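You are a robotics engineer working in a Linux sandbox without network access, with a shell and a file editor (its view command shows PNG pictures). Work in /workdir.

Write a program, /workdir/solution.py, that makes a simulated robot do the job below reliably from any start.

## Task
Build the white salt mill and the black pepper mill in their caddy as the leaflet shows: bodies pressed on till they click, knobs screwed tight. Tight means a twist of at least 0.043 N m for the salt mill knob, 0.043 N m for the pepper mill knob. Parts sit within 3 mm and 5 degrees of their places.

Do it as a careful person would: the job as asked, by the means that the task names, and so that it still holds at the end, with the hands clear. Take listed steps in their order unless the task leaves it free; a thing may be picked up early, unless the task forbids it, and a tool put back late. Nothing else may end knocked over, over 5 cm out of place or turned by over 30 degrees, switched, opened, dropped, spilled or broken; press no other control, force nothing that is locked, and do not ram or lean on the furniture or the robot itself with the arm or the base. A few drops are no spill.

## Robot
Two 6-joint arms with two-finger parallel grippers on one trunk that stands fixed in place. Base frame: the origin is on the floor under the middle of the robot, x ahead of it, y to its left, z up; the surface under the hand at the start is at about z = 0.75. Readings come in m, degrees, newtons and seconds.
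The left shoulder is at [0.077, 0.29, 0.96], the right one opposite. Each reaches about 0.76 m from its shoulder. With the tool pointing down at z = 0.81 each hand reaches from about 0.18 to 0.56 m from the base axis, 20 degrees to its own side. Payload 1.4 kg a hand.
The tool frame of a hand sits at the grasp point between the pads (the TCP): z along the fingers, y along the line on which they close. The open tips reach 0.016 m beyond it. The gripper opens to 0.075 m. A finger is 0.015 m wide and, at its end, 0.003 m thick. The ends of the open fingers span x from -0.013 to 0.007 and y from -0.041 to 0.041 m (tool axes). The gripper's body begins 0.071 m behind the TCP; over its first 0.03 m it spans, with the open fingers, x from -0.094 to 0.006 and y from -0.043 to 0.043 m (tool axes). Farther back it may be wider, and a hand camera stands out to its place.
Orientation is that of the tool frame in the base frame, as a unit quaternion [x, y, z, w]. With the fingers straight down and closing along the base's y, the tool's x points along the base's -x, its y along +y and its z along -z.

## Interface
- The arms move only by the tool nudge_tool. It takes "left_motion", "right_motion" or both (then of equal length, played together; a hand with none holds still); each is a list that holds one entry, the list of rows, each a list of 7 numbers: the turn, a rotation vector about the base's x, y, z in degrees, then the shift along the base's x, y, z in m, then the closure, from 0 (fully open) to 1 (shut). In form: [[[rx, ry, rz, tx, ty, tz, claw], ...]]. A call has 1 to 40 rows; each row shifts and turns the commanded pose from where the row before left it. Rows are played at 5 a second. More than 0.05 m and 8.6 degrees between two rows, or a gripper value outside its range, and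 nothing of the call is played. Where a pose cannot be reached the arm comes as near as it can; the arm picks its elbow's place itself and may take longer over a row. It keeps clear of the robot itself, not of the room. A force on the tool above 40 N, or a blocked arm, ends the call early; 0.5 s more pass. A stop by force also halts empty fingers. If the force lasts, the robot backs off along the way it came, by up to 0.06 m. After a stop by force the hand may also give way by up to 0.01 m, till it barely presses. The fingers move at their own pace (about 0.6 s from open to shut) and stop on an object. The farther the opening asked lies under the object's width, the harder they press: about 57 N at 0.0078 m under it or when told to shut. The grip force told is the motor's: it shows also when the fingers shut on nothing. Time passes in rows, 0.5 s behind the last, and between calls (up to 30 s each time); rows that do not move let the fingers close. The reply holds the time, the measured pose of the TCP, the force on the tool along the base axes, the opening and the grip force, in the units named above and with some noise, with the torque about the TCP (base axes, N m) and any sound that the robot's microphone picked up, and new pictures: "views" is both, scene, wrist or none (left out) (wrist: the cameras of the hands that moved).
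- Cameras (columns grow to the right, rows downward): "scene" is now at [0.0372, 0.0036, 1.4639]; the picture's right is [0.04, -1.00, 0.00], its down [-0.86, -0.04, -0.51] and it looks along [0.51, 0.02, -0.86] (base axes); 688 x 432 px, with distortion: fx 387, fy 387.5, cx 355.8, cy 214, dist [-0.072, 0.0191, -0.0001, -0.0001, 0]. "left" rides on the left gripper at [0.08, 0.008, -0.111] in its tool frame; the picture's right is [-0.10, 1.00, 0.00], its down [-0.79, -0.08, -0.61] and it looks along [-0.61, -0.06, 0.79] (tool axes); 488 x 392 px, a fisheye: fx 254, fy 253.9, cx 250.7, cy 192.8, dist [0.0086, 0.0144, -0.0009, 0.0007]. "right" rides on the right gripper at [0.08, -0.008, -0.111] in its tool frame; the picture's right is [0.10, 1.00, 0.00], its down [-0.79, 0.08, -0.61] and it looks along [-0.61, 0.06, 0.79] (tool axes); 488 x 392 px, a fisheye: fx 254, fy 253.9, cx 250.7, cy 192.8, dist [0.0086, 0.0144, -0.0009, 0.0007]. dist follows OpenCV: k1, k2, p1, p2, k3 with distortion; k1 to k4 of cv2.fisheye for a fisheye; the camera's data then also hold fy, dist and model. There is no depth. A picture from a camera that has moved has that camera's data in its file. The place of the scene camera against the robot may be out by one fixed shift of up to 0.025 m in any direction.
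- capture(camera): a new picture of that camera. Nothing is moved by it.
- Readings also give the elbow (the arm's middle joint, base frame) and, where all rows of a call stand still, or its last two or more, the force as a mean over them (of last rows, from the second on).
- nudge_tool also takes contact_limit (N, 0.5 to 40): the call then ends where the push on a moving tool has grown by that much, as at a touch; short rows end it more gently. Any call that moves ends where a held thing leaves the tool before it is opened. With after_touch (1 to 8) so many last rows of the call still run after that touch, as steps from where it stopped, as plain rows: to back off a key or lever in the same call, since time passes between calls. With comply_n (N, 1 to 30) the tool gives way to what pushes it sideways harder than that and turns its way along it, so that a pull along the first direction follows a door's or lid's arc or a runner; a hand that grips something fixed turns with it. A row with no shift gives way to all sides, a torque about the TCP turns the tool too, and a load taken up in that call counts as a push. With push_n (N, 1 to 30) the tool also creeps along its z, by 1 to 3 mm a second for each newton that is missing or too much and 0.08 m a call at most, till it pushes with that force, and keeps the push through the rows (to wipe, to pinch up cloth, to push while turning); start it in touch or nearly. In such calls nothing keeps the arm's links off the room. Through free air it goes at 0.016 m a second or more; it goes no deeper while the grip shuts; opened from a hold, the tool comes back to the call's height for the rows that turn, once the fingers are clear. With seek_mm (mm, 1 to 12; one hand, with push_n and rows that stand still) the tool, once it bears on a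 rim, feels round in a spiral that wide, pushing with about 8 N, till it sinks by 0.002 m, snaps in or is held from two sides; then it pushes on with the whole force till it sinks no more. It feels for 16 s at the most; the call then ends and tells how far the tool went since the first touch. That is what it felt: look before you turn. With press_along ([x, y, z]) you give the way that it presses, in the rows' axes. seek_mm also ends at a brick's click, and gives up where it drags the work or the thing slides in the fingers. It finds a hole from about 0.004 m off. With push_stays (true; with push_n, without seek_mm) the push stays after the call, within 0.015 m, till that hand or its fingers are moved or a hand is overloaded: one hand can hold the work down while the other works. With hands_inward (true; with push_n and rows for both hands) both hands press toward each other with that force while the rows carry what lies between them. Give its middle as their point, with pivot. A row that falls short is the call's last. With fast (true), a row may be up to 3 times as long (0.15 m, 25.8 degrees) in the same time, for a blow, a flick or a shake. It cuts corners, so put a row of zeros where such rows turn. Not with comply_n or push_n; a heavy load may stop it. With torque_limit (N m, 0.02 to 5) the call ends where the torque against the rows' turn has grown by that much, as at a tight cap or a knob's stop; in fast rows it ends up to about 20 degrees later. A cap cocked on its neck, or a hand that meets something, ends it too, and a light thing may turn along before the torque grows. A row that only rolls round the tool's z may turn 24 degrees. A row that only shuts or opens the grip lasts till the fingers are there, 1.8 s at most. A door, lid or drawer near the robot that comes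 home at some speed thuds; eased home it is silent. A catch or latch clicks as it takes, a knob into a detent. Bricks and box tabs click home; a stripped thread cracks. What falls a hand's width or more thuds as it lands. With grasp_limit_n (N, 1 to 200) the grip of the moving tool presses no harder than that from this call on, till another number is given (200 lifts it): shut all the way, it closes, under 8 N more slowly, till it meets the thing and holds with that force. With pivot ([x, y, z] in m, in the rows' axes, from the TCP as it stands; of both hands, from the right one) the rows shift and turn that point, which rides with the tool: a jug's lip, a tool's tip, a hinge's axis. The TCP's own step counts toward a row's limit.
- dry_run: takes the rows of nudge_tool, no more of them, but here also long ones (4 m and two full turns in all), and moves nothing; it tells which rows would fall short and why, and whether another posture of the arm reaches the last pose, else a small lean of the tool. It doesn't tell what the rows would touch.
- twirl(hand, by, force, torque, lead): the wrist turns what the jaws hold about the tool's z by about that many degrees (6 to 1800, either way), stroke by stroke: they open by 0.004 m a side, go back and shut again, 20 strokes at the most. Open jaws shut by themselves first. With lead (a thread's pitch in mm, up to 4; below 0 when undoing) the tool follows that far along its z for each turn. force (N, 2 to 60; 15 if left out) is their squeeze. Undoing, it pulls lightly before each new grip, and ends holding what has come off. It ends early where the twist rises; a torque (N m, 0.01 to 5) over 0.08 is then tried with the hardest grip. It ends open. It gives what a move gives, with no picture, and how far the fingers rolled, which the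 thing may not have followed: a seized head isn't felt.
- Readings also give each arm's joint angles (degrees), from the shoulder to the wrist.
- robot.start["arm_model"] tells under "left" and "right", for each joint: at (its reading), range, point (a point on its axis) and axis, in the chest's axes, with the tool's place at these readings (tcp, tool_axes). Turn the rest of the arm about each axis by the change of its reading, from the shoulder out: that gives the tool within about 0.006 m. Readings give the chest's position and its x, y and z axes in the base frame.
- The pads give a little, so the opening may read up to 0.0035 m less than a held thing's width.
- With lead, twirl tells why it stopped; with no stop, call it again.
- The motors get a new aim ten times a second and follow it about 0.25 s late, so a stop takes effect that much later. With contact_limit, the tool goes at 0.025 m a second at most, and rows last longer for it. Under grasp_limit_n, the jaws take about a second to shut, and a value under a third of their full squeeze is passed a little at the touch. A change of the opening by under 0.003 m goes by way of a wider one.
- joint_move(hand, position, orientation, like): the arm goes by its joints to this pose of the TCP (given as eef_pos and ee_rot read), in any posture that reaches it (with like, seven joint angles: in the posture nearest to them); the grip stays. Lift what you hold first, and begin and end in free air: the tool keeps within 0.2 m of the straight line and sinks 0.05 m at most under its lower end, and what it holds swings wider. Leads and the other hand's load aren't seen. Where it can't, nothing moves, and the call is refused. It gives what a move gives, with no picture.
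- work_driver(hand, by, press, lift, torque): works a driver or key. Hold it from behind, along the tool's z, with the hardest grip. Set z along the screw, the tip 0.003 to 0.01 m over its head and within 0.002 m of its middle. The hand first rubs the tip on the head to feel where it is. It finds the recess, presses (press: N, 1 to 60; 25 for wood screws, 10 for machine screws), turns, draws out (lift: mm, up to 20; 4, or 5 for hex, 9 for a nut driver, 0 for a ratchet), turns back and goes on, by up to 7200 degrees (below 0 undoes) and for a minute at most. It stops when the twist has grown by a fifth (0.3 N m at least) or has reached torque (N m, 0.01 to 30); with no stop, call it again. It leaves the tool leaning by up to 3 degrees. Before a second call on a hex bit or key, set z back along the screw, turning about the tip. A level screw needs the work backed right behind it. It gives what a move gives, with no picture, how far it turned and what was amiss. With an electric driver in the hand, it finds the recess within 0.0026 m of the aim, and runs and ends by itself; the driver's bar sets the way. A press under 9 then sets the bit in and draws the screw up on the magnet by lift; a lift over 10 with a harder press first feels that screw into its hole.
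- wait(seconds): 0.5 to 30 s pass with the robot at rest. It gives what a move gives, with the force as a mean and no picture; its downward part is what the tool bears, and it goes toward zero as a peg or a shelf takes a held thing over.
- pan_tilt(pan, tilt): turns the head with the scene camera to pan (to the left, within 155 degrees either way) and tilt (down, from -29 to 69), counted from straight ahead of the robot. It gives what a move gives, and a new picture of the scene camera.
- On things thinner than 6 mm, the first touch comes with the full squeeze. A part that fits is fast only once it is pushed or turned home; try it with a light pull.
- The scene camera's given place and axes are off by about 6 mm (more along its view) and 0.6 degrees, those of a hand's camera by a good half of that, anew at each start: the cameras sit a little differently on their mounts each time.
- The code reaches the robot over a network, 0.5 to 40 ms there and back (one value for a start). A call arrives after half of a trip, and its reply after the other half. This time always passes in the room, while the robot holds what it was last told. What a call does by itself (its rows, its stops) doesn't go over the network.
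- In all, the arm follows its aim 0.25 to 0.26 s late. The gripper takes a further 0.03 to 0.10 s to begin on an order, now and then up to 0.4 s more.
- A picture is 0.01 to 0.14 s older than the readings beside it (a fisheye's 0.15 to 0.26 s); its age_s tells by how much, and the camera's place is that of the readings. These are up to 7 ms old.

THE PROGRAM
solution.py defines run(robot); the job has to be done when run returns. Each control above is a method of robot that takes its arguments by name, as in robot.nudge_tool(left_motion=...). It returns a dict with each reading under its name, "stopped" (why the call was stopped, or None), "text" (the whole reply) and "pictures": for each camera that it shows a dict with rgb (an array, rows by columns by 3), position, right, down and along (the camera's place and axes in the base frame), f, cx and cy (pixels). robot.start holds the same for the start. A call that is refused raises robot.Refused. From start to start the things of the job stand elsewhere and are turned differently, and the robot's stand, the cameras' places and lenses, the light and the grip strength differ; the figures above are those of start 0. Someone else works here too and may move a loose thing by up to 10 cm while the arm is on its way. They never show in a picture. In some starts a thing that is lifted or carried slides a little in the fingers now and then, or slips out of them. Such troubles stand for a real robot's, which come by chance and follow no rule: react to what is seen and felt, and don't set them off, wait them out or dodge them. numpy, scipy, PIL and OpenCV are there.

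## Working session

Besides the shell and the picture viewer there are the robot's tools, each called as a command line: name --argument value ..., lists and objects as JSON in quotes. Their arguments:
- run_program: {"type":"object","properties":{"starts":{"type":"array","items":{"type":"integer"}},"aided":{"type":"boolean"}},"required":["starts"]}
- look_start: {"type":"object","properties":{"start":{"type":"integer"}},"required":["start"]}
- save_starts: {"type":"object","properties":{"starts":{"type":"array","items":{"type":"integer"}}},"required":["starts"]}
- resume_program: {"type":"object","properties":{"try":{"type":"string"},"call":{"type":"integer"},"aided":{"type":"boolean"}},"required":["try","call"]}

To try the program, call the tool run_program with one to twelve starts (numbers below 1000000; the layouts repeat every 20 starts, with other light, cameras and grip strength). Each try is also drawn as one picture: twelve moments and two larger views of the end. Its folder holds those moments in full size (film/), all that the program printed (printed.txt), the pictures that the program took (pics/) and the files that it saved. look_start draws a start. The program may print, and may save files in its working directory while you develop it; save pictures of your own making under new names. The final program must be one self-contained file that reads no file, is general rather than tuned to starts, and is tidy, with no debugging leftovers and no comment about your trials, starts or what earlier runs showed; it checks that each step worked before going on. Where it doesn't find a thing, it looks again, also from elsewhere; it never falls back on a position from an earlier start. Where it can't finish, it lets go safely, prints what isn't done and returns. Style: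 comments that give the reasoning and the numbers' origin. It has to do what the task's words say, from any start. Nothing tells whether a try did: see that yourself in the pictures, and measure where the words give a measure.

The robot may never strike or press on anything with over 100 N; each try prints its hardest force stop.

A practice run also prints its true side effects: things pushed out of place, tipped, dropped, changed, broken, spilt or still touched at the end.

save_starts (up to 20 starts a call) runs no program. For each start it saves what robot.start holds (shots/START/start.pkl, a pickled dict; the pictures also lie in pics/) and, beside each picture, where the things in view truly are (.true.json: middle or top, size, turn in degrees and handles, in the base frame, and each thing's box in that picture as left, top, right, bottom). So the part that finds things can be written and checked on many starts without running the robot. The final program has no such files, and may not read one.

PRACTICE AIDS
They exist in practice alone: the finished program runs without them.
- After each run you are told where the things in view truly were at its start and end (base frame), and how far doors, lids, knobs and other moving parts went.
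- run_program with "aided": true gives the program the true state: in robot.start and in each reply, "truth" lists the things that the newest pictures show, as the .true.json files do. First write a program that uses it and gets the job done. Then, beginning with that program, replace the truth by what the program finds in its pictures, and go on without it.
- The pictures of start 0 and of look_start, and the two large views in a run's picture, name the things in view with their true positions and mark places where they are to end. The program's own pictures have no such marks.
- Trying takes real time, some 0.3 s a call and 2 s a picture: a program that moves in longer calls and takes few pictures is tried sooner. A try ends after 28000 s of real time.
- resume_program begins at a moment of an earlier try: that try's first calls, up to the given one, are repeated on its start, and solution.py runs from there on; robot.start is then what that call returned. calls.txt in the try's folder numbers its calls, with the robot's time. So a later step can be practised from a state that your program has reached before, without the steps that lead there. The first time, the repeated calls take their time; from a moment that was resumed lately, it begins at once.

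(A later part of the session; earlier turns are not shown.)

```bash
cd /workdir; cat src/p8_hands.py
```

```text
# ---------------------------------------------------------------- moving, taking and leaving

# Where the left hand looks from, well above all parts: place, and the hand's turn from the arm's
# direction and its lean in degrees. The first four postures differ enough to gauge the arm.
LOOKOUTS = [((0.40, 0.15, 0.98), 0, 10), ((0.38, 0.08, 0.95), 50, 0), ((0.50, 0.20, 0.95), -30, 25),
            ((0.34, 0.35, 0.97), 5, 0), ((0.50, 0.33, 0.95), -70, 20), ((0.32, 0.05, 0.96), 0, 0),
            ((0.52, 0.22, 0.96), 20, 20), ((0.42, 0.25, 0.95), 60, 5), ((0.28, 0.25, 0.95), -20, -12)]


class Hands(World):
    whim = 0.0  # how far a step departs from its best plan; it grows with each setback

    def room(self, without=(), pieces=()):
        things = [t for t in self.known() if t not in without and not isinstance(t.parent, Arm)]
        return Room(self.clutter, things, [*pieces, *(X for arm in self.arms if arm.steadying for X in arm.berth(0.012))])

    def look(self, arm, rows=(), free=True):
        """Play rows, come to rest, and learn from the hand's picture."""
        self.play(arm, [*rows, *arm.still(2)], views="wrist")
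        if free and arm.lag() > 1.2 * DEG:
            self.play(arm, arm.still(4), views="wrist")
        if free and rows:
            arm.learn_trail()
        return self.see(arm)

    def way_to(self, arm, p, R):
        """Rows that bring the hand through free air to a pose."""
        if not self.other(arm).steadying:
            self.rest(self.other(arm))
        goal = arm.posture_for(p, R)
        path = route(arm, goal, self.room()) if arm.leeway(goal) > -3 * DEG else None
        if path is None:
            raise Setback(f"no clear way for the {arm.name} hand")
        arm.resting = False
        return arm.rows(path)

    def rest(self, arm):
        if not arm.resting:
            self.play(arm, arm.rows(route(arm, arm.posture_for(REST * [1, arm.side, 1], DOWN), self.room(), insist=True)))
            arm.resting = True

    def rise(self, arm, by):
        p, R = arm.pose()
        return self.look(arm, arm.rows(arm.line(p + UP * by, R, step=0.011)))

    def look_round(self, lookouts, wanted=()):
        """Look over the table with both hands, or only till the wanted things are found. Returns
        the pictures."""
        views = []
        for arm in sorted(self.arms, key=lambda arm: arm.resting):
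            for place, heading, lean in lookouts:
                if wanted and all(t.known() for t in wanted):
                    return views
                p = np.array(place) * [1, arm.side, 1]
                x, y, _ = p - shoulder(arm.side)
                R = attitude(np.arctan2(y, x) + heading * arm.side * DEG, lean * DEG)
                if not arm.held and route(arm, arm.posture_for(p, R), self.room()) is not None:
                    self.check(self.look(arm, self.way_to(arm, p, R)), always=True)
                    views.append(self.view)
        return views

    def look_at(self, p):
        """Three near, slanting pictures of a place on the table, from different sides."""
        leans, views = np.array([15, 25, 35]) * DEG, []
        costs = Stand(p + UP * 0.06, [0], 0.075, self.room()).table(self.arms, "head", leans) - leans[:, None]
        for _ in range(3):
            hand, lean, first = np.unravel_index(costs.argmin(), costs.shape)
            if np.isfinite(costs.min()):
                arm = self.arms[hand]
                arm.open_to(0.075)
                self.look(arm, self.way_to(arm, *tool_at(grip_on("head", leans[lean]), p + UP * 0.06, SPINS[first])))
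                views.append(self.view)
                costs += 3 * ramp(np.cos(YAWS - YAWS[first]), 0.2, 1)
        return views

    def hunt(self, thing):
        """Find out where and how a part has fallen: first from above the whole table, then from near."""
        def settle_on(views, places, count):
            hunt = Hunt([Chart(view) for view in views], thing.shape, [t for t in self.known() if t is not thing], self.rng)
            merit, middle, axis = hunt.best(places(hunt), count)
            self.lay(thing, middle, axis)
            return merit, np.r_[middle[:2], middle[2] - thing.shape.depth(axis)]

        def anywhere(hunt):
            places = GRID[::2, ::2].reshape(-1, 3)
            tops = Room(self.clutter, [t for t in self.known() if not t.mill]).levels[::2, ::2, 0].ravel()
            slabs = (tops > 0) & (self.clutter[::2, ::2].ravel() == 0)
            return np.vstack([hunt.spots(places[tops == 0]), np.c_[places[slabs, :2], tops[slabs]][::4], places[:1]])

        merit, p = settle_on(self.look_round(LOOKOUTS if self.whim > 0.5 else LOOKOUTS[:4]), anywhere, 12000)
        if merit < 0.25:
            thing.found = False
        elif thing.kind != "shaft" and len(views := self.look_at(p * [1, 1, 0] + UP * TABLE)) > 1:
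            settle_on(views, lambda hunt: p + OUTWARD * 0.003, 4000)

    def lay(self, thing, middle, axis):
        """Believe a part to lie so. Where it stands nearly upright on the table, it stands quite so."""
        thing.fallen = axis[2] < np.cos(12 * DEG) or middle[2] - thing.shape.height / 2 > TABLE + 0.005
        if thing.fallen:
            R = rz(np.arctan2(axis[1], axis[0])) @ ry(np.arccos(axis[2]))
            thing.attach(None, middle - axis * thing.shape.height / 2, R, spread(3, 3))
        else:
            thing.attach(None, [*middle[:2], TABLE], np.eye(3), spread(np.array([3, 3, 0.5]), 0))

    def check(self, fits, always=False):
        """Where a loose thing's outline doesn't fit in the last picture, look for it anew."""
        doubtful = [t for t, fit in fits.items() if t.parent is None and fit < 0.35]
        if doubtful or always:
            self.audit(Chart(self.view), doubtful)

    def steer(self, arm, goal, point, limits, tries=4, slant=UP):
        """Correct the tool's pose toward goal() till the miss at a point of the tool frame is
        within limits, or as small as it gets; returns that miss. A miss along slant counts as
        one in height only."""
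        weights = np.diag(1 / limits)
        weights[:2, 2] = -slant[:2] / limits[:2]
        for left in range(tries, -1, -1):
            (p, R), (origin, axes) = goal(), arm.pose()
            miss = np.r_[origin - p + (axes - R) @ point, turn_vector(axes @ R.T)]
            posture = arm.trimmed(p, R, point, weights) if left and np.linalg.norm(weights @ miss) > 1.3 else None
            if posture is None:
                return miss
            self.play(arm, arm.rows([posture]) + arm.still(1))

    def surround(self, arm, thing, grip, spin, opening):
        """Bring the open fingers down round a part, with the hand turned by spin. On the way
        check that it, and all that might be in the way, still stands where it stood."""
        def goal(rise=0.0):
            p, R = thing.pose()
            return tool_at(grip, p + UP * rise, turn_onto(spin[:, 2], R[:, 2]) @ spin if thing.fallen else spin)

        def go(rows):
            self.check(self.look(arm, rows))
            if thing.parent is None and self.fits.get(thing, 1) < 0.25 - 0.1 * self.whim:
                thing.found = False
            if any(not t.known() or np.linalg.norm(t.pose()[0] - p) > 0.02 for t, p in places.items()):
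                raise Setback(f"something near the {thing.name} has been moved")

        places = {t: t.pose()[0] for t in self.known() if np.linalg.norm((t.pose()[0] - thing.pose()[0])[:2]) < 0.2}
        if not self.other(arm).steadying:
            self.rest(self.other(arm))
        arm.open_to(opening)
        go(self.way_to(arm, *goal(0.045)))
        # A thing that has only just been found again is looked at once more from above.
        if np.linalg.norm((goal()[0] - arm.pose()[0])[:2]) > 0.007:
            go(arm.rows(arm.line(*goal(0.04))))
        go(arm.rows(arm.line(*goal(0.005), step=0.013)))
        if np.linalg.norm(self.steer(arm, goal, PAD, spread(0.9, 2), 3)[:3]) > 0.007:
            raise Setback(f"the hand doesn't get to the {thing.name}")

    def shut(self, arm, thing, force):
        rows = arm.ease()
        arm.open_to(0)
        for _ in range(4):
            self.play(arm, rows + arm.still(2), grasp_limit_n=force)
            if self.reply[arm.name + "_grasp_force"] > 0.5 * force:
                break
            rows = []
        # The pads give, so the opening reads up to 3.5 mm under the width.
        if abs(arm.opening - PARTS[thing.kind].width + 0.001) > 0.0035:
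            raise Setback(f"the fingers didn't close on the {thing.name}")

    def take(self, arm, thing, grip, spin):
        """Grip a part and lift it a little."""
        part = PARTS[thing.kind]
        self.surround(arm, thing, grip, spin, part.width + 0.022)
        self.shut(arm, thing, part.force)
        # The fingers centre the part and square it to their faces.
        (p, R), (origin, axes) = thing.pose(), arm.pose()
        p, R = (p - origin) @ axes, axes.T @ R
        height = (PAD - p) @ R[:, 2]
        middle = (p + height * R[:, 2]) * [1, 0, 1]
        R = turn_onto(R[:, 2], unit(R[:, 2] * [1, 0, 1])) @ R
        doubt = spread(np.array([1.0, 0.4, 0.8]), np.array([0.5, 1.0, 0.3])) * (1 + 1.5 * thing.fallen)
        thing.attach(arm, middle - height * R[:, 2], R, doubt)
        arm.held = thing
        self.rise(arm, 0.035)

    def holding(self, arm, p):
        """The tool pose that holds the part in the hand on p, the way that it is to be left."""
        return tool_at(arm.grip(), p, self.tilt @ rz(self.heading))

    def carry(self, arm, stand, costs):
        """Bring the held part to the top of a stand, with the hand turned the least awkward way."""
        if np.isinf(costs.min()):
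            raise Setback(f"the {arm.held.name} can't be put down as it is held")
        self.tilt, self.heading = stand.R, YAWS[costs.argmin()]
        self.look(arm, self.way_to(arm, *self.holding(arm, stand.p + UP * stand.rises.max())))

    def lower(self, arm, p, touch=False):
        """Bring the held part straight to p; slowly where it may touch something."""
        path = arm.line(*self.holding(arm, p), step=0.003 if touch else 0.011)
        return self.look(arm, arm.rows(path), free=not touch)

    def press(self, arm, force):
        """Push the held part down where it stands."""
        posture, point = arm.posture(), arm.held.local()[0]
        self.play(arm, arm.rows([posture] * 4, force * np.array([0.4, 0.8, 1, 1]), point))

    def let_go(self, arm, gap=0.012):
        rows = arm.ease() + arm.still(1)
        arm.open_to(arm.opening + gap)
        arm.held = None
        self.play(arm, rows + arm.still(2))

    def table_stand(self, thing, p, R=np.eye(3), room=None):
        return Stand(p, (0, 0.02, 0.045), PARTS[thing.kind].width + 0.022, room or self.room([thing]), R=R)

    def free_stands(self, thing, turns=(np.eye(3),)):
        """Free places on the table for a part with any of these axes, the handiest for both hands first."""
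        room, shape = self.room([thing]), thing.shape
        places = np.array([(x, y, TABLE) for x in np.arange(0.3, 0.56, 0.035) for y in np.arange(-0.28, 0.29, 0.035)])
        places = places[room.clearance(places[:, None] + OUTWARD[::8] * 0.03 + UP * 0.003) >= 0.022]
        places = sorted(places, key=lambda p: np.hypot(p[0] - 0.36, p[1] - 0.2 * thing.pose()[0][1]))
        poses = [(p + UP * shape.depth(R[:, 2]) - R[:, 2] * shape.height / 2, R)
                 for p in places[:16:1 if len(turns) == 1 else 4] for R in turns]
        return [self.table_stand(thing, p, R, room) for p, R in poses if room.clearance(placed(shape.cloud, p, R)) > 0.01]

    def put_down(self, arm, stands):
        """Set the held part down at the easiest of some stands."""
        thing = arm.held
        if not stands:
            raise Setback(f"no free place for the {thing.name}")
        stand, costs = min(((stand, stand.costs(arm, arm.grip())) for stand in stands), key=lambda pair: pair[1].min())
        self.carry(arm, stand, costs)
        self.lower(arm, stand.p + UP * 0.006)
        self.lower(arm, stand.p - UP * 0.002, touch=True)
        # On its side it may roll.
        thing.fallen = stand.R[2, 2] < 0.5
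        doubt = spread(3, 4) if thing.fallen else spread(np.array([1.5, 1.5, 0]), 0)
        thing.attach(None, [*thing.pose()[0][:2], stand.p[2]], stand.R, doubt)
        self.let_go(arm, 0.02)
        self.rise(arm, 0.045)

    def set_aside(self, arm):
        """Set the held part down upright, or on its side if the grip doesn't allow that."""
        stands = [stand for stand in self.free_stands(arm.held) if np.isfinite(stand.costs(arm, arm.grip()).min())]
        self.put_down(arm, stands or self.free_stands(arm.held, arm.held.shape.on_its_side()))

    def withdraw(self):
        """From wherever a step broke off: hands straight up and to rest, keeping what they carry."""
        for arm in sorted(self.arms, key=lambda arm: arm.steadying):
            if not arm.resting:
                if not arm.held:
                    self.let_go(arm, 0.018)
                arm.steadying = False
                # A finished mill stands 0.156 m high.
                lowest = arm.held.pose()[0][2] if arm.held else arm.pose()[0][2] - 0.016
                if lowest < TABLE + 0.165:
                    self.rise(arm, TABLE + 0.175 - lowest)
                self.rest(arm)
        if self.adrift:
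            for arm in self.arms:
                # A move to a given pose makes the robot's aim known again.
                self.call("joint_move", hand=arm.name, position=arm.aim[0].round(4).tolist(),
                          orientation=Rotation.from_matrix(arm.aim[1]).as_quat().tolist())
            self.adrift = False
```

```bash
cd /workdir; cat src/p9_job.py
```

```text
# ---------------------------------------------------------------- the job

PITCH = 0.8 * MM
# A knob goes 4.8 mm, or six turns, down its thread. It takes up to one turn more to find the
# thread, and the head turns along with it by a tenth.
TURNS = 7.6
# The task asks for 0.043 N m. The measured twist scatters by 0.013, so it has to show this, twice.
TIGHT = 0.08


class Job(Hands):
    def __init__(self, robot):
        super().__init__(robot)
        self.ready = False
        self.turned, self.tight = dict.fromkeys(MILLS, 0.0), set()

    # ------------------------------------------------ places

    def well(self, mill):
        return np.r_[self.caddy.shape.wells[MILLS.index(mill)], self.caddy.shape.floor]

    def axis(self, mill, height=0.0):
        """The point of a mill's axis this high over its foot's lower end."""
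        foot = self.part(mill, "foot")
        return (foot.pose()[0] if foot.home else placed(self.well(mill)[None], *self.caddy.pose())[0]) + UP * height

    def tip(self, mill, height):
        """The point this high on the upright through the shaft's tip."""
        p, R = self.part(mill, "shaft").pose()
        return p + R[:, 2] * SHAPES["shaft"].height + UP * (height - TIP)

    def height(self, thing):
        return thing.pose()[0][2] - self.axis(thing.mill)[2]

    def mill_stand(self, thing, rises, opening, pieces=()):
        own = [t for t in self.parts if t.mill == thing.mill and t.home] + [self.caddy]
        return Stand(self.axis(thing.mill), rises, opening, self.room([thing, *own], pieces), Room(self.clutter, own))

    def vary(self, costs):
        """After a setback the costs are shaken, so that the step is tried another way."""
        return costs + self.whim * self.rng.random(costs.shape[:-1] + (1,)) + self.whim * self.rng.random(len(YAWS))

    def seek(self, *things):
        """Make sure that it is known where things are."""
        if missing := [t for t in things if not t.known() and not t.fallen]:
            self.withdraw()
            self.overview()
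            self.look_round(LOOKOUTS[::-1], missing)
        for thing in things:
            if thing.mill and not thing.home and (not thing.known() or thing.fallen and thing.parent is None):
                self.hunt(thing)
            if not thing.known():
                raise Setback(f"the {thing.name} is nowhere to be seen")

    # ------------------------------------------------ bringing a part to its mill

    def fetch(self, thing, put):
        """Take a part with a grip that also suits its mill, whose costs are put; returns the arm.
        Where that is awkward, the part is first set down at a place that is handier."""
        def picks():
            return self.vary(self.table_stand(thing, thing.pose()[0]).table(self.arms, thing.kind))

        def take(plan):
            cost, hand, lean, first = plan
            if np.isinf(cost):
                raise Setback(f"no grip brings the {thing.name} to its mill")
            self.take(self.arms[hand], thing, grip_on(thing.kind, LEANS[lean]), SPINS[first])
            return self.arms[hand]

        pick = picks()
        direct = best_grip(pick, put)
        if direct[0] > 3 + 2 * self.whim and thing.kind != "shaft":
            ways = [(stand, stand.table(self.arms, thing.kind)) for stand in self.free_stands(thing)]
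            costs = [best_grip(pick, table)[0] + best_grip(table, put)[0] + 1.5 for _, table in ways]
            if min(costs, default=np.inf) < direct[0]:
                stand, table = ways[np.argmin(costs)]
                self.put_down(take(best_grip(pick, table)), [stand])
                direct = best_grip(picks(), put)
        return take(direct)

    def pick_up(self, thing, mill):
        """Stand a fallen part up on the table. A shaft wouldn't stand, so it stays in the hand for
        the stand at its mill, and that arm is returned. Near the table a hand can tilt a part by
        about 100 degrees, and not every way; so it may first be laid on its side at a handier place."""
        def table(stand):
            return stand.table(self.arms, thing.kind, ANY_LEAN, grip_on_fallen)

        for _ in range(3):
            if not thing.fallen:
                return None
            here = self.table_stand(thing, *thing.pose())
            pick = self.vary(table(here))
            ends = {stand: table(stand) for stand in ([mill] if thing.kind == "shaft" else self.free_stands(thing)[::2])}
            plans = [(*best_grip(pick, put, ANY_LEAN), stand) for stand, put in ends.items()]
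            for stand in self.free_stands(thing, thing.shape.on_its_side()) if min(plan[0] for plan in plans) > 5 else ():
                between = table(stand)
                cost, *plan = best_grip(pick, between, ANY_LEAN)
                plans.append((cost + min(best_grip(between, put, ANY_LEAN)[0] for put in ends.values()), *plan, stand))
            cost, hand, lean, first, stand = min(plans, key=lambda plan: plan[0])
            if np.isinf(cost):
                raise Setback(f"no grip picks the {thing.name} up")
            self.take(self.arms[hand], thing, grip_on_fallen(thing.kind, ANY_LEAN[lean]), here.R @ SPINS[first])
            if stand is mill:
                return self.arms[hand]
            self.put_down(self.arms[hand], [stand])
        raise Setback(f"the {thing.name} doesn't get upright")

    def fit(self, thing):
        arm, part = next((arm for arm in self.arms if arm.held is thing), None), PARTS[thing.kind]
        if arm and thing.kind != "shaft":
            # A try has failed, so it is gripped anew. A shaft wouldn't stand.
            self.set_aside(arm)
        self.seek(self.caddy, thing)
        stand = self.mill_stand(thing, np.linspace(part.seat, part.high, 4), part.width + 0.012)
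        # A head must be free to turn by 72 degrees, to find the shaft's square.
        span = 10 * (thing.kind == "head")
        if not (arm and arm.held):
            arm = self.pick_up(thing, stand) or self.fetch(thing, over_span(self.vary(stand.table(self.arms, thing.kind)), span))
        costs = self.vary(stand.costs(arm, arm.grip()))
        self.carry(arm, stand, np.minimum(over_span(costs, span), over_span(costs, span // 2) + 5))
        place = self.caddy.pose()[0]
        self.check({self.caddy: self.fits.get(self.caddy, 1)})
        if not self.caddy.found or np.linalg.norm(self.caddy.pose()[0] - place) > 0.005:
            raise Setback("the caddy has been moved")
        getattr(self, "fit_" + thing.kind)(arm, thing.mill)

    # ------------------------------------------------ fitting

    def aim(self, arm, place, across=0.5, short=0.0):
        """Bring the held part onto the shoulder's arc through place(), so far short of it."""
        point = arm.held.local()[0]
        slant = arm.arc(point) / arm.arc(point)[2]
        limits = spread(np.array([across, across, 1.8]), np.array([1.2, 1.2, 3]))
        self.steer(arm, lambda: self.holding(arm, place() + short * slant), point, limits, slant=slant)

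    def nod(self, arm, height):
        """Bring the held part to a height by the shoulder alone. Joints that move together
        break loose at different moments, which throws the part aside; one joint can't."""
        way = height - self.height(arm.held)
        angles = np.linspace(0, way / arm.arc(arm.held.local()[0])[2], int(abs(way) / 0.003) + 2)[1:]
        self.look(arm, arm.rows(arm.posture() + np.outer(angles, np.eye(6)[1])), free=False)

    def feel(self, arm, centre, radius, tilt):
        """Slide the held part once round a circle under a push of 2 N. The soft wrist lets it
        trail by a few millimetres, so it truly goes round a smaller circle. A tilt lowers its
        trailing side, so that a sleeve hooks on to its peg instead of sliding past it."""
        ways = np.vstack([OUTWARD[0] / 2, OUTWARD[::12], OUTWARD[4], OUTWARD[16] / 2, 0 * UP])
        path = [arm.posture_for(*tool_at(arm.grip(), centre + radius * way, turn(np.cross(way, UP) * tilt) @ rz(self.heading)))
                for way in ways]
        self.stir(arm.held.mill, 2)
        self.look(arm, arm.rows(path, 2.0, arm.held.local()[0]), free=False)

    def enter(self, arm, line, mouth, inside, radii=(2.5, 4, 5.5), tilt=0.0):
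        """Line the held part up over a narrow mouth at this height on line(mill, height), and
        lower it till it is under the height inside. If it lands on the rim it feels round by radii
        (mm); then it is lifted and tried again, also nearer and farther, as the camera judges
        distance least well."""
        thing = arm.held
        self.lower(arm, line(thing.mill, mouth + 0.008))
        for aside in np.array([0, 0, 1.5, -1.5, 0, 3, -3]) * MM:
            def place():
                return line(thing.mill, mouth) + aside * unit((thing.pose()[0] - arm.camera.pose()[0]) * [1, 1, 0])

            self.aim(arm, place, short=0.0045)
            self.nod(arm, min(mouth - 0.0065, inside - 0.0035))
            for radius in (*radii, None):
                if self.height(thing) < inside:
                    return
                if radius:
                    self.feel(arm, place(), radius * MM, tilt)
            self.stir(thing.mill)
            self.nod(arm, mouth + 0.009)
        raise Setback(f"the {thing.name} doesn't go in")

    def stir(self, mill, strength=1):
        """A touch may shift the caddy on the table and a mill in its well, and tilt a bare shaft."""
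        foot, shaft = self.part(mill, "foot"), self.part(mill, "shaft")
        self.belief.loosen(self.caddy.block, strength * spread(np.array([0.3, 0.3, 0]), np.array([0, 0, 0.3])))
        if foot.home:
            self.belief.fade(foot.block, 0.8, spread(np.array([0.9, 0.9, 0.3]), 0))
        if shaft.home and not self.part(mill, "head").home:
            self.belief.fade(shaft.block, 0.85, spread(0.3, np.array([0.6, 0.6, 0])))

    def leave(self, arm, play, rise, gap=0.012):
        """Let go of a part on its seat, where it has this much play (mm), and draw the hand up."""
        thing, seat = arm.held, PARTS[arm.held.kind].seat
        if thing.kind == "foot":
            thing.attach(self.caddy, self.well(thing.mill), np.eye(3), spread(np.array([play, play, 0.3]), 0))
        else:
            if thing.kind == "knob":
                seat = np.clip(self.height(thing), seat + 0.003, seat + 0.0055)
            thing.attach(self.part(thing.mill, "foot"), UP * seat, np.eye(3), spread(np.array([play, play, 0.4]), 0))
        thing.home = True
        self.stir(thing.mill)
        self.let_go(arm, gap)
        if self.rise(arm, rise).get(thing, 1) < 0.3:
            thing.home = thing.found = False
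            raise Setback(f"the {thing.name} isn't seen in its place")

    # ------------------------------------------------ the leaflet's steps
    # Heights are over the foot's lower end: the well's rim is at 7.4 mm, the foot's socket at 14.6,
    # its rim at 19.6, the ring's top at 30 and the body's top at 100.

    def fit_foot(self, arm, mill):
        self.enter(arm, self.axis, 0.0074, 0.0052)
        self.leave(arm, 0.9, 0.04)

    def fit_shaft(self, arm, mill):
        self.enter(arm, self.axis, 0.0146, 0.011)
        self.lower(arm, self.axis(mill, 0.003), touch=True)
        self.leave(arm, 0.3, 0.085, 0.022)

    def fit_ring(self, arm, mill):
        self.aim(arm, lambda: self.tip(mill, TIP + 0.01), 1.5)
        self.lower(arm, self.axis(mill, 0.085))
        self.lower(arm, self.axis(mill, 0.045))
        self.enter(arm, self.axis, 0.0196, 0.0175)
        self.leave(arm, 0.5, 0.13)

    def fit_spring(self, arm, mill):
        self.enter(arm, self.tip, TIP, TIP - 0.003, radii=())
        for height in (0.11, 0.07, 0.033):
            self.lower(arm, self.axis(mill, height))
        self.leave(arm, 1.2, 0.12)

    def fit_body(self, arm, mill):
        self.aim(arm, lambda: self.tip(mill, TIP + 0.01), 1.5)
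        self.lower(arm, self.axis(mill, 0.085))
        self.heard = ""
        self.enter(arm, self.axis, 0.03, 0.0265, radii=(5, 7.5, 10), tilt=4 * DEG)
        self.lower(arm, self.axis(mill, 0.012), touch=True)
        for force in (4, 9, 15, 0):
            if "snap" in self.heard or "click" in self.heard:
                return self.leave(arm, 0.2, 0.065)
            self.press(arm, force)
        raise Setback(f"the {mill} body didn't click")

    def fit_head(self, arm, mill):
        head, first = arm.held, self.heading
        self.enter(arm, self.tip, TIP, TIP - 0.0035, radii=())
        # Its square hole meets the shaft's square at 120 mm, and takes it within 13 degrees either
        # way. It is lifted before each turn, or it would drag the shaft round.
        for angle in (0, 18, 36, 54, 72, 63, 45, 27, 9):
            if angle:
                self.lower(arm, self.tip(mill, 0.127))
                self.heading = first - angle * DEG
                self.play(arm, arm.rows(arm.line(*self.holding(arm, self.tip(mill, 0.126)))))
                self.aim(arm, lambda: self.tip(mill, 0.124), 0.8)
            self.lower(arm, self.tip(mill, 0.114), touch=True)
            if self.height(head) < 0.118:
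                break
        else:
            raise Setback(f"the {mill} head doesn't go over the shaft's square")
        self.enter(arm, self.axis, 0.1, 0.099)
        self.press(arm, 2)
        self.leave(arm, 0.5, 0.055)

    def fit_knob(self, arm, mill):
        self.enter(arm, self.tip, TIP, TIP - 0.0035)
        self.press(arm, 2)
        self.leave(arm, 0.5, 0.04)

    # ------------------------------------------------ screwing

    def knob_costs(self, mill, arms, pieces=()):
        stand = self.mill_stand(self.part(mill, "knob"), PARTS["knob"].seat + np.array([0, 0.02, 0.05]), 0.03, pieces)
        return stand.table(arms, "knob")

    def start_strokes(self, arm, knob, stroke):
        lean, first, count = stroke
        if not count:
            raise Setback(f"no room to turn the {knob.name}")
        # The head's dome falls away round the knob, which leaves room to grip under its taper.
        self.grip, self.headings = grip_on("knob", LEANS[lean], 0.0015), YAWS[first] - YAWS[:count + 1]
        self.surround(arm, knob, self.grip, SPINS[first], 0.03)

    def swing(self, arm, knob, headings, push=0.0):
        """Rows that swing the hand round the knob's axis."""
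        path = np.array([arm.posture_for(*tool_at(self.grip, knob.pose()[0], rz(a))) for a in headings])
        if arm.leeway(path).min() < -5 * DEG:
            raise Setback(f"the hand can't swing round the {knob.name}")
        return arm.rows(path, push, self.grip[0])

    def swing_back(self, arm, knob):
        self.stir(knob.mill)
        self.belief.loosen(knob.block, spread(np.array([0.1, 0.1, 0.15]), 0))
        self.look(arm, self.swing(arm, knob, self.headings[-2::-1]))
        self.steer(arm, lambda: tool_at(self.grip, knob.pose()[0], rz(self.headings[0])), PAD, spread(1.0, 3), 3)

    def run_down(self, mill):
        """Turn the knob down its thread with one hand. A push of 2 N makes the thread take, and
        brakes the head on the body."""
        knob = self.part(mill, "knob")
        self.seek(knob)
        strokes = [widest_stroke(table) for table in self.knob_costs(mill, self.arms)]
        arm, stroke = max(zip(self.arms, strokes),
                          key=lambda pair: pair[1][2] * (1 + self.whim * self.rng.random()) - 4 * pair[0].resting)
        self.start_strokes(arm, knob, stroke)
        sweep = (self.headings[0] - self.headings[-1]) / (2 * np.pi)
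        while True:
            self.shut(arm, knob, 12)
            self.play(arm, self.swing(arm, knob, self.headings[1:], 2.0))
            self.let_go(arm, 0.01)
            self.turned[mill] += sweep
            knob.p[2] = max(knob.p[2] - 0.9 * PITCH * sweep, PARTS["knob"].seat)
            if self.turned[mill] >= TURNS:
                return self.rise(arm, 0.05)
            self.swing_back(arm, knob)

    def plan_tightening(self, mill):
        """The best pair: one hand lying nearly level round the head, the other turning the knob."""
        head, leans, plans = self.part(mill, "head"), np.array([80, 90]) * DEG, []
        margin = 0.018 * (1 + self.whim * (self.rng.random() - 0.35))
        stand = self.mill_stand(head, PARTS["head"].seat + np.array([0, 0.02, 0.05]), 0.07)
        for holder, table in zip(self.arms, self.vary(stand.table(self.arms, "head", leans))):
            # It is least in the way when it points at the other arm's shoulder.
            way = shoulder(-holder.side) - head.pose()[0]
            for costs, lean in zip(table + 0.5 * wrap(YAWS - np.arctan2(way[1], way[0])) ** 2, leans):
                if np.isfinite(costs.min()):
                    grip, spin = grip_on("head", lean), SPINS[costs.argmin()]
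                    pieces = holder.berth(margin, holder.posture_for(*tool_at(grip, head.pose()[0], spin)))
                    stroke = widest_stroke(self.knob_costs(mill, [self.other(holder)], pieces)[0])
                    merit = min(stroke[2], 10) - 2 * costs.min() - abs(LEANS[stroke[0]]) / (20 * DEG) - 50 * (not stroke[2])
                    plans.append((merit, holder, grip, spin, stroke))
        if not plans:
            raise Setback(f"no hand can hold the {head.name}")
        return max(plans, key=lambda plan: plan[0])[1:]

    def twist(self, arm, knob):
        """Swing the hand clockwise; returns the torque about the knob's axis against it."""
        self.play(arm, self.swing(arm, knob, self.headings[1:]) + arm.still(2))
        torques = [arm.moment[2]]
        # One reading scatters by 0.022 N m.
        for _ in range(5):
            self.play(arm, arm.still(1))
            torques.append(arm.moment[2])
        return np.mean(torques)

    def tighten(self, mill):
        """Hold the head and turn the knob till the fingers slip round it. At a grip of 15 N they do
        at about 0.12 N m, so they can't strip the thread; if they slip too soon, they grip harder.
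        The arm's own friction is measured first, with open fingers."""
        head, knob = self.part(mill, "head"), self.part(mill, "knob")
        self.seek(knob)
        holder, grip, spin, stroke = self.plan_tightening(mill)
        arm = self.other(holder)
        self.surround(holder, head, grip, spin, 0.07)
        self.shut(holder, head, 25)
        holder.steadying = True
        self.stir(mill)
        self.start_strokes(arm, knob, stroke)
        idle, torques, force = self.twist(arm, knob), [0.0], 15
        if abs(idle) > 0.1:
            raise Setback("the hands are in each other's way")
        while min(torques[-2:]) < TIGHT:
            turns = len(torques) * (self.headings[0] - self.headings[-1]) / (2 * np.pi)
            if turns > 3.5:
                raise Setback(f"the {knob.name} doesn't get tight")
            if torques[-1] < TIGHT and (min(torques[-2:]) > 0.025 or turns > 2):
                force = min(force + 4, 31)
            self.swing_back(arm, knob)
            self.shut(arm, knob, force)
            torques.append(self.twist(arm, knob) - idle)
            self.let_go(arm, 0.01)
        self.rise(arm, 0.05)
        self.rest(arm)
        holder.steadying = False
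        self.let_go(holder, 0.025)
        self.rise(holder, 0.05)
        if self.height(knob) > PARTS["knob"].seat + 0.0025:
            raise Setback(f"the {knob.name} isn't down on the head")
        self.tight.add(mill)
        print(f"The {knob.name} took a twist of {np.mean(torques[-2:]):.2f} N m.")

    # ------------------------------------------------ the whole job

    def prepare(self):
        """Find the things, and learn from them how the arms and cameras truly sit."""
        for arm in self.arms:
            self.rest(arm)
        self.overview()
        self.look_round(LOOKOUTS[:4])
        self.look_round(LOOKOUTS[4:], self.things)
        self.ready = True

    def left_to_do(self):
        """The steps that aren't done, in the leaflet's order: name, method and its arguments."""
        return ([("look over the table", self.prepare)] * (not self.ready)
                + [(f"fit the {t.name}", self.fit, t) for t in self.parts if not t.home]
                + [(f"screw down the {mill} knob", self.run_down, mill) for mill in MILLS if self.turned[mill] < TURNS]
                + [(f"tighten the {mill} knob", self.tighten, mill) for mill in MILLS if mill not in self.tight])

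    def build(self):
        """Do the steps, each with up to six tries; returns why it gave up, if it did."""
        setbacks, why = Counter(), None
        while steps := self.left_to_do():
            name, step, *arguments = steps[0]
            try:
                if why and self.ready:
                    self.withdraw()
                    self.overview()
                why, self.whim = None, min(0.5 * setbacks[name], 1.5)
                step(*arguments)
            except TROUBLES as setback:
                why, setbacks[name] = setback, setbacks[name] + 1
                print(f"Trying to {name}: {why}.")
                if setbacks[name] == 6:
                    return why

    def finish(self):
        """Put down what is still in a hand, a shaft in its holder, and take the hands clear."""
        self.withdraw()
        for arm in self.arms:
            if arm.held and arm.held.kind == "shaft":
                socket = placed(SOCKETS, *self.holder.pose())[MILLS.index(arm.held.mill)]
                self.put_down(arm, [self.table_stand(arm.held, socket)])
            elif arm.held:
                self.set_aside(arm)
            self.rest(arm)


def run(robot):
    job = Job(robot)
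    job.build()
    for _ in range(3):
        try:
            job.finish()
            break
        except TROUBLES as setback:
            print(f"Clearing the hands: {setback}.")
    left = [name for name, *_ in job.left_to_do()]
    print("Not done: " + "; ".join(left) + "." if left else "Both mills are built, and their knobs are tight.")
```

```bash
cd /workdir; grep -lE "slipped out|left the tool" runs/*/printed.txt runs/*/log.txt 2>/dev/null | sort -u | head -50; echo; grep -E "slipped out|left the tool" runs/0[12]*/printed.txt | cut -c1-200 | head -40; cat dev/lab.py; cat dev/exp19.py; cat build.sh
```

```text
runs/020_start7/log.txt
runs/024_start132/log.txt
runs/024_start132/printed.txt
runs/024_start138/log.txt
runs/024_start138/printed.txt
runs/024_start139/log.txt
runs/024_start139/printed.txt
runs/029_start162/printed.txt
runs/029_start168/printed.txt
runs/031_start148/log.txt
runs/031_start148/printed.txt

runs/024_start132/printed.txt:SETBACK 245 Trying to fit the pepper head: the pepper head slipped out of the fingers.
runs/024_start132/printed.txt:SETBACK 684 Trying to tighten the salt knob: stopped in row 8 (right hand): the held thing left the tool; the commanded pose is now the measured one.
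runs/024_start138/printed.txt:SETBACK 289 Trying to fit the salt head: the salt head slipped out of the fingers.
runs/024_start139/printed.txt:SETBACK 489 Trying to screw down the pepper knob: stopped in row 2 (left hand): the held thing left the tool; the commanded pose is now the measured one.
runs/029_start162/printed.txt:Trying to fit the pepper body: the pepper body slipped out of the fingers.
runs/029_start168/printed.txt:Trying to screw down the pepper knob: stopped in row 14 (right hand): the held thing left the tool; the commanded pose is now the measured one.

import pickle, time, base64, zlib, traceback
np.set_printoptions(precision=1,suppress=True,linewidth=200)
def _reg():
    import types,sys
    m=types.ModuleType(__name__);m.__dict__.update(globals());sys.modules[__name__]=m
_out=open('log.txt','w')
def say(*a): print(*a,file=_out,flush=True)
import builtins
_LAB=[None]
def print(*a,**k):
    if not k and _LAB[0] and str(a[0]).startswith(('Trying','The ')): _LAB[0].report(a[0])
    else: builtins.print(*a,**k)
def _traced(name):
    def f(s,*a,**k):
        say('%s(%s) [%d t%.0f]'%(name,' '.join(getattr(x,'name',x) for x in a if isinstance(x,(str,Thing,Arm))),s.calls,s.reply['time']));t=time.process_time()
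        r=getattr(super(Lab,s),name)(*a,**k)
        if name in('fit','tighten','run_down'): say(' done',name,'cpu %.0f'%(time.process_time()-t));s.mark(name)
        return r
    return f
class Lab(Job):
    def __init__(s,robot):
        _reg();super().__init__(robot);_LAB[0]=s;s.log=[robot.start];s.calls=0;s.truth={};s.shots=[];s.scenes=[];s.springs=None;s.note(robot.start)
    def __getstate__(s): return {k:v for k,v in s.__dict__.items() if k not in('robot','log','view','reply','shots','scenes')}
    for _n in('fit','tighten','run_down','fetch','put_down','seek','feel','overview','take','carry','enter','leave','withdraw','rest','let_go','press','nod'): locals()[_n]=_traced(_n)
    def call(s,tool,**a):
        try: r=super().call(tool,**a)
        except Setback as e: say('REFUSED',tool,e);raise
        s.calls+=1;s.log.append(dict(r,tool=tool,args=a,pictures=None));s.note(r)
        extra=[l for l in r['text'].split('\n') if l and not l.startswith(('left_','right_','time','chest','head pan','left joints','right joints','pictures'))]
        if r['stopped'] or extra: say('   >>',s.calls,r['stopped'],extra)
        if 'scene' in r.get('pictures',{}): s.scenes.append(dict(call=s.calls,reply=r,pieces=[a.pieces() for a in s.arms]))
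        return r
    def note(s,r):
        for t in r.get('truth',[]):
            n=t['name']
            if n=='mill spring':
                sp=[u for u in s.things if u.kind=='spring' and u.known()]
                if len(sp)<2: continue
                n=min(sp,key=lambda u:np.linalg.norm(u.pose()[0]-t['centre'])).name
            elif n.split()[0] in('salt','pepper'): n=n.split()[0]+' '+n.split()[-1]
            elif n in('mill caddy','shaft holder'): n=n.split()[-1]
            else: continue
            old=s.truth.get(n);s.truth[n]=dict(t,call=s.calls)
            th=next((u for u in s.things if u.name==n),None)
            if old and th and not isinstance(th.parent,Arm) and (np.linalg.norm(np.subtract(old['centre'],t['centre']))>.004 or abs(old['tilt']-t['tilt'])>4):
                say('   MOVED',n,old['call'],s.calls,np.array(old['centre'])*1000,np.array(t['centre'])*1000,'tilt',old['tilt'],t['tilt'])
    def mark(s,name):
        say('MARK',name,s.calls,s.reply['time']);pickle.dump(s,open(f'state_{s.calls}.pkl','wb'))
    def report(s,e):
        if 'took a twist' in e: say(e);builtins.print(e);return
        say('SETBACK',s.calls,e);print('SETBACK',s.calls,str(e)[:150])
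        import sys
        if not isinstance(sys.exc_info()[1],Setback): say(traceback.format_exc());print('BUG')
    def pin(s,view,thing,p,R):
        super().pin(view,thing,p,R);say('  found',thing.name,p*1000)
    def audit(s,chart,things):
        super().audit(chart,things);say('  audit',[t.name for t in things],'missing',[t.name for t in s.things if not t.known()])
    def follow_slide(s,view,thing):
        p=thing.p;q,R=thing.local();super().follow_slide(view,thing)
        if p is not thing.p: say('  SLIDE',thing.name,(thing.p-q)*1000,turn_vector(thing.R@R.T)/DEG)
    def tell_apart(s,view,thing):
        p=thing.p;super().tell_apart(view,thing)
        if p is not thing.p: say('  SWAP',thing.name)
    def twist(s,arm,knob):
        r=super().twist(arm,knob);say('  twist %.3f'%r,'M',arm.moment*100,'F',arm.force,'g%.1f'%s.reply[arm.name+'_grasp_force'],'holder M',s.other(arm).moment*100);return r
    def save(s):
        for sh in s.shots: sh['free']=cv2.imencode('.png',sh['free'])[1];sh['pic']=dict(sh['pic'],rgb=None)
        pickle.dump(s.log,open('log.pkl','wb'));pickle.dump(s.shots,open('shots.pkl','wb'));pickle.dump(s.scenes,open('scenes.pkl','wb'))
    watch=None
    def surround(s,arm,thing,grip,spin,opening):
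        s.watch=thing;say('surround',arm.name,thing.name,'lean %.0f yaw %.0f'%(-np.arctan2(grip[1][0,2],-grip[1][2,2])/DEG,np.arctan2(spin[1,0],spin[0,0])/DEG),'[%d]'%s.calls);return super().surround(arm,thing,grip,spin,opening)
    def see(s,a):
        p0,R0=a.pose();t0=time.process_time();sup=super().see(a);p1,R1=a.pose();t=a.held or s.watch
        say(' look',s.calls,a.name[0],(p1-p0)*1000,turn_vector(R1@R0.T)/DEG,'lag%.1f w%.1f cpu%.1f'%(a.lag()/DEG,a.opening*1000,time.process_time()-t0),' '.join('%s%s:%d'%((u.mill or '')[:1],u.kind[:2],v*100) for u,v in sup.items() if v<.4 or u is t),s.tell(t) if t else '')
        s.shots.append(dict(call=s.calls,hand=a.name,pic=s.reply['pictures'][a.name],cam=a.camera.pose(),tool=a.pose(),opening=a.opening,things={t.name:t.pose() for t in s.things if t.known()},truth=dict(s.truth),free=s.view.free,held=a.held and a.held.name,sup={u.name:v for u,v in sup.items()}))
        return sup
    def err(s,t):
        p,R=t.pose();return (p+R[:,2]*t.shape.height/2-s.truth[t.name]['centre'])*1000
    def tell(s,t):
        if t.name not in s.truth or not t.known(): return ''
        u=s.truth[t.name];R=t.pose()[1];out='| %s'%t.name
        if u['call']!=s.calls: return out+' OLD'
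        out+=' err %s tilt %d/%.1f'%(s.err(t),u['tilt'],np.arccos(min(1,R[2,2]))/DEG)
        if isinstance(t.parent,Arm):
            p,A=t.parent.pose();out+=' inhand %s'%((u['centre']-p)@A*1000)
        f=s.truth.get(t.mill+' foot')
        if t.kind!='foot' and s.part(t.mill,'foot').home and np.hypot(*np.subtract(u['centre'],f['centre'])[:2])<.02:
            out+=' rel %s'%((np.subtract(u['centre'],f['centre'])-UP*(t.shape.height-.019)/2)*1000)
        return out
    def steer(s,*a,**k):
        c=s.calls;m=super().steer(*a,**k);say('  steer',s.calls-c,m[:3]*1000,m[3:]/DEG);return m
    def yaws(s,mill): return ' '.join('%s %d%s z%.0f t%d'%(k,s.truth[mill+' '+k]['yaw'],'' if s.truth[mill+' '+k]['call']==s.calls else '?',s.truth[mill+' '+k]['centre'][2]*1000,s.truth[mill+' '+k]['tilt']) for k in('knob','shaft','head','body','foot'))
    def swing_back(s,arm,knob):
        super().swing_back(arm,knob);say('  yaws',s.yaws(knob.mill))
    def start_strokes(s,arm,knob,stroke):
        say('strokes',arm.name,'lean %.0f first %.0f sweep %.0f'%(LEANS[stroke[0]]/DEG,stroke[1]*7.5,stroke[2]*7.5));super().start_strokes(arm,knob,stroke)
def load(robot,blob):
    _reg();s=pickle.loads(zlib.decompress(base64.b64decode(blob)));s.robot=robot;s.reply=robot.start;s.log=[];s.shots=[];s.scenes=[]
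    for t in s.things: t.shape=SHAPES[t.kind]
    return s

_run=run
def run(robot):
    global Job
    box=[]
    def make(r): box.append(Exp(r));return box[0]
    Job=make
    try: _run(robot)
    except Exception as e: say(traceback.format_exc());print('FAILED',box[0].calls,repr(e)[:200])
    finally:
        box[0].save();say('END',box[0].calls,box[0].reply['time'])
class Exp(Lab): pass

class Exp(Lab):
  """drop parts from the carry and recover them"""
  KINDS=('shaft','head','body','ring','knob');dropped=();done=();n=0
  def left_to_do(s):
    if not s.ready: return super().left_to_do()[:1]
    return [('fit the '+t.name,s.fit,t) for k in('foot',)*('shaft' in s.KINDS)+s.KINDS for t in s.parts if t.kind==k and not t.home and t not in s.done and (k in('head','body') or t.mill==s.one or k=='ring')]
  @property
  def one(s): return MILLS[int(abs(s.robot.start['left_eef_pos'][0])*1e4)%2]
  def report(s,e):
    super().report(e)
    if 'Trying' in e:
      s.n+=1
      if s.n>=4:
        t=s.left_to_do()[0][2];say('GIVEN UP',t.name);print('GIVEN UP',t.name);s.done+=(t,);s.n=0
        for a in s.arms:
          if a.held: a.held.found=False;s.let_go(a)
  def fit(s,t):
    super().fit(t);s.n=0
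  def fetch(s,t,put):
    if t in s.dropped and t.kind!='shaft':
      s.look_at(t.pose()[0]) if 0 else None
      u=s.truth[t.name];say('RESULT',t.name,'tilt',u['tilt'],'age',s.calls-u['call'],'err',s.err(t));print('RESULT',t.name,'tilt',u['tilt']);s.done+=(t,);raise Done()
    return super().fetch(t,put)
  def fit(s,t):
    try: super().fit(t)
    except Done: pass
    s.n=0
  def carry(s,arm,stand,costs):
    t=arm.held
    if t in s.dropped or t.kind not in s.KINDS or stand.own is None: return super().carry(arm,stand,costs)
    rng=np.random.default_rng(int(s.reply['time']*10))
    s.tilt,s.heading=stand.R,YAWS[costs.argmin()]
    rows=s.way_to(arm,*s.holding(arm,stand.p+UP*stand.rises.max()));k=int(rng.uniform(.15,.5)*len(rows));rows=rows[:k+2]
    arm.open_to(arm.opening+.008)
    for row in rows[k:]: row[6]=arm.closure
    say('DROP',t.name,'row',k,'z %.0f'%((t.pose()[0][2]-.75+sum(r[5] for r in rows[:k]))*1000))
    arm.held=None;t.found=False;t.fallen=True;s.dropped+=(t,);s.watch=None
    s.play(arm,rows+arm.still(2));s.lose_aim('dropped on purpose')
  def hunt(s,t):
    say('hunt',t.name,s.calls);t0=time.process_time();super().hunt(t);say(' hunted cpu %.0f'%(time.process_time()-t0),t.found)
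  def lay(s,t,m,a):
    super().lay(t,m,a);u=s.truth.get(t.name)
    say('LAY',s.calls,t.name,m*1000,'tilt %.0f'%(np.arccos(a[2])/DEG),'az %.0f'%(np.arctan2(a[1],a[0])/DEG),'| true',u and (u['tilt'],u['yaw']-90,s.calls-u['call']),u and (m-u['centre'])*1000)
  def put_down(s,arm,stands):
    t=arm.held;super().put_down(arm,stands);u=s.truth[t.name];say('PUT',t.name,'meant %.0f'%(np.arccos(t.R[2,2])/DEG),'true',u['tilt'],s.calls-u['call'],s.err(t))
class Done(Exception): pass
_best=Hunt.best
def _b(s,p,c):
    r=_best(s,p,c);say('  merit %.2f of %d places, %d views'%(r[0],len(p),len(s.charts)));return r
Hunt.best=_b
#!/bin/bash
# usage: build.sh extra files...
cat src/p[0-9]*.py "$@" > solution.py
```

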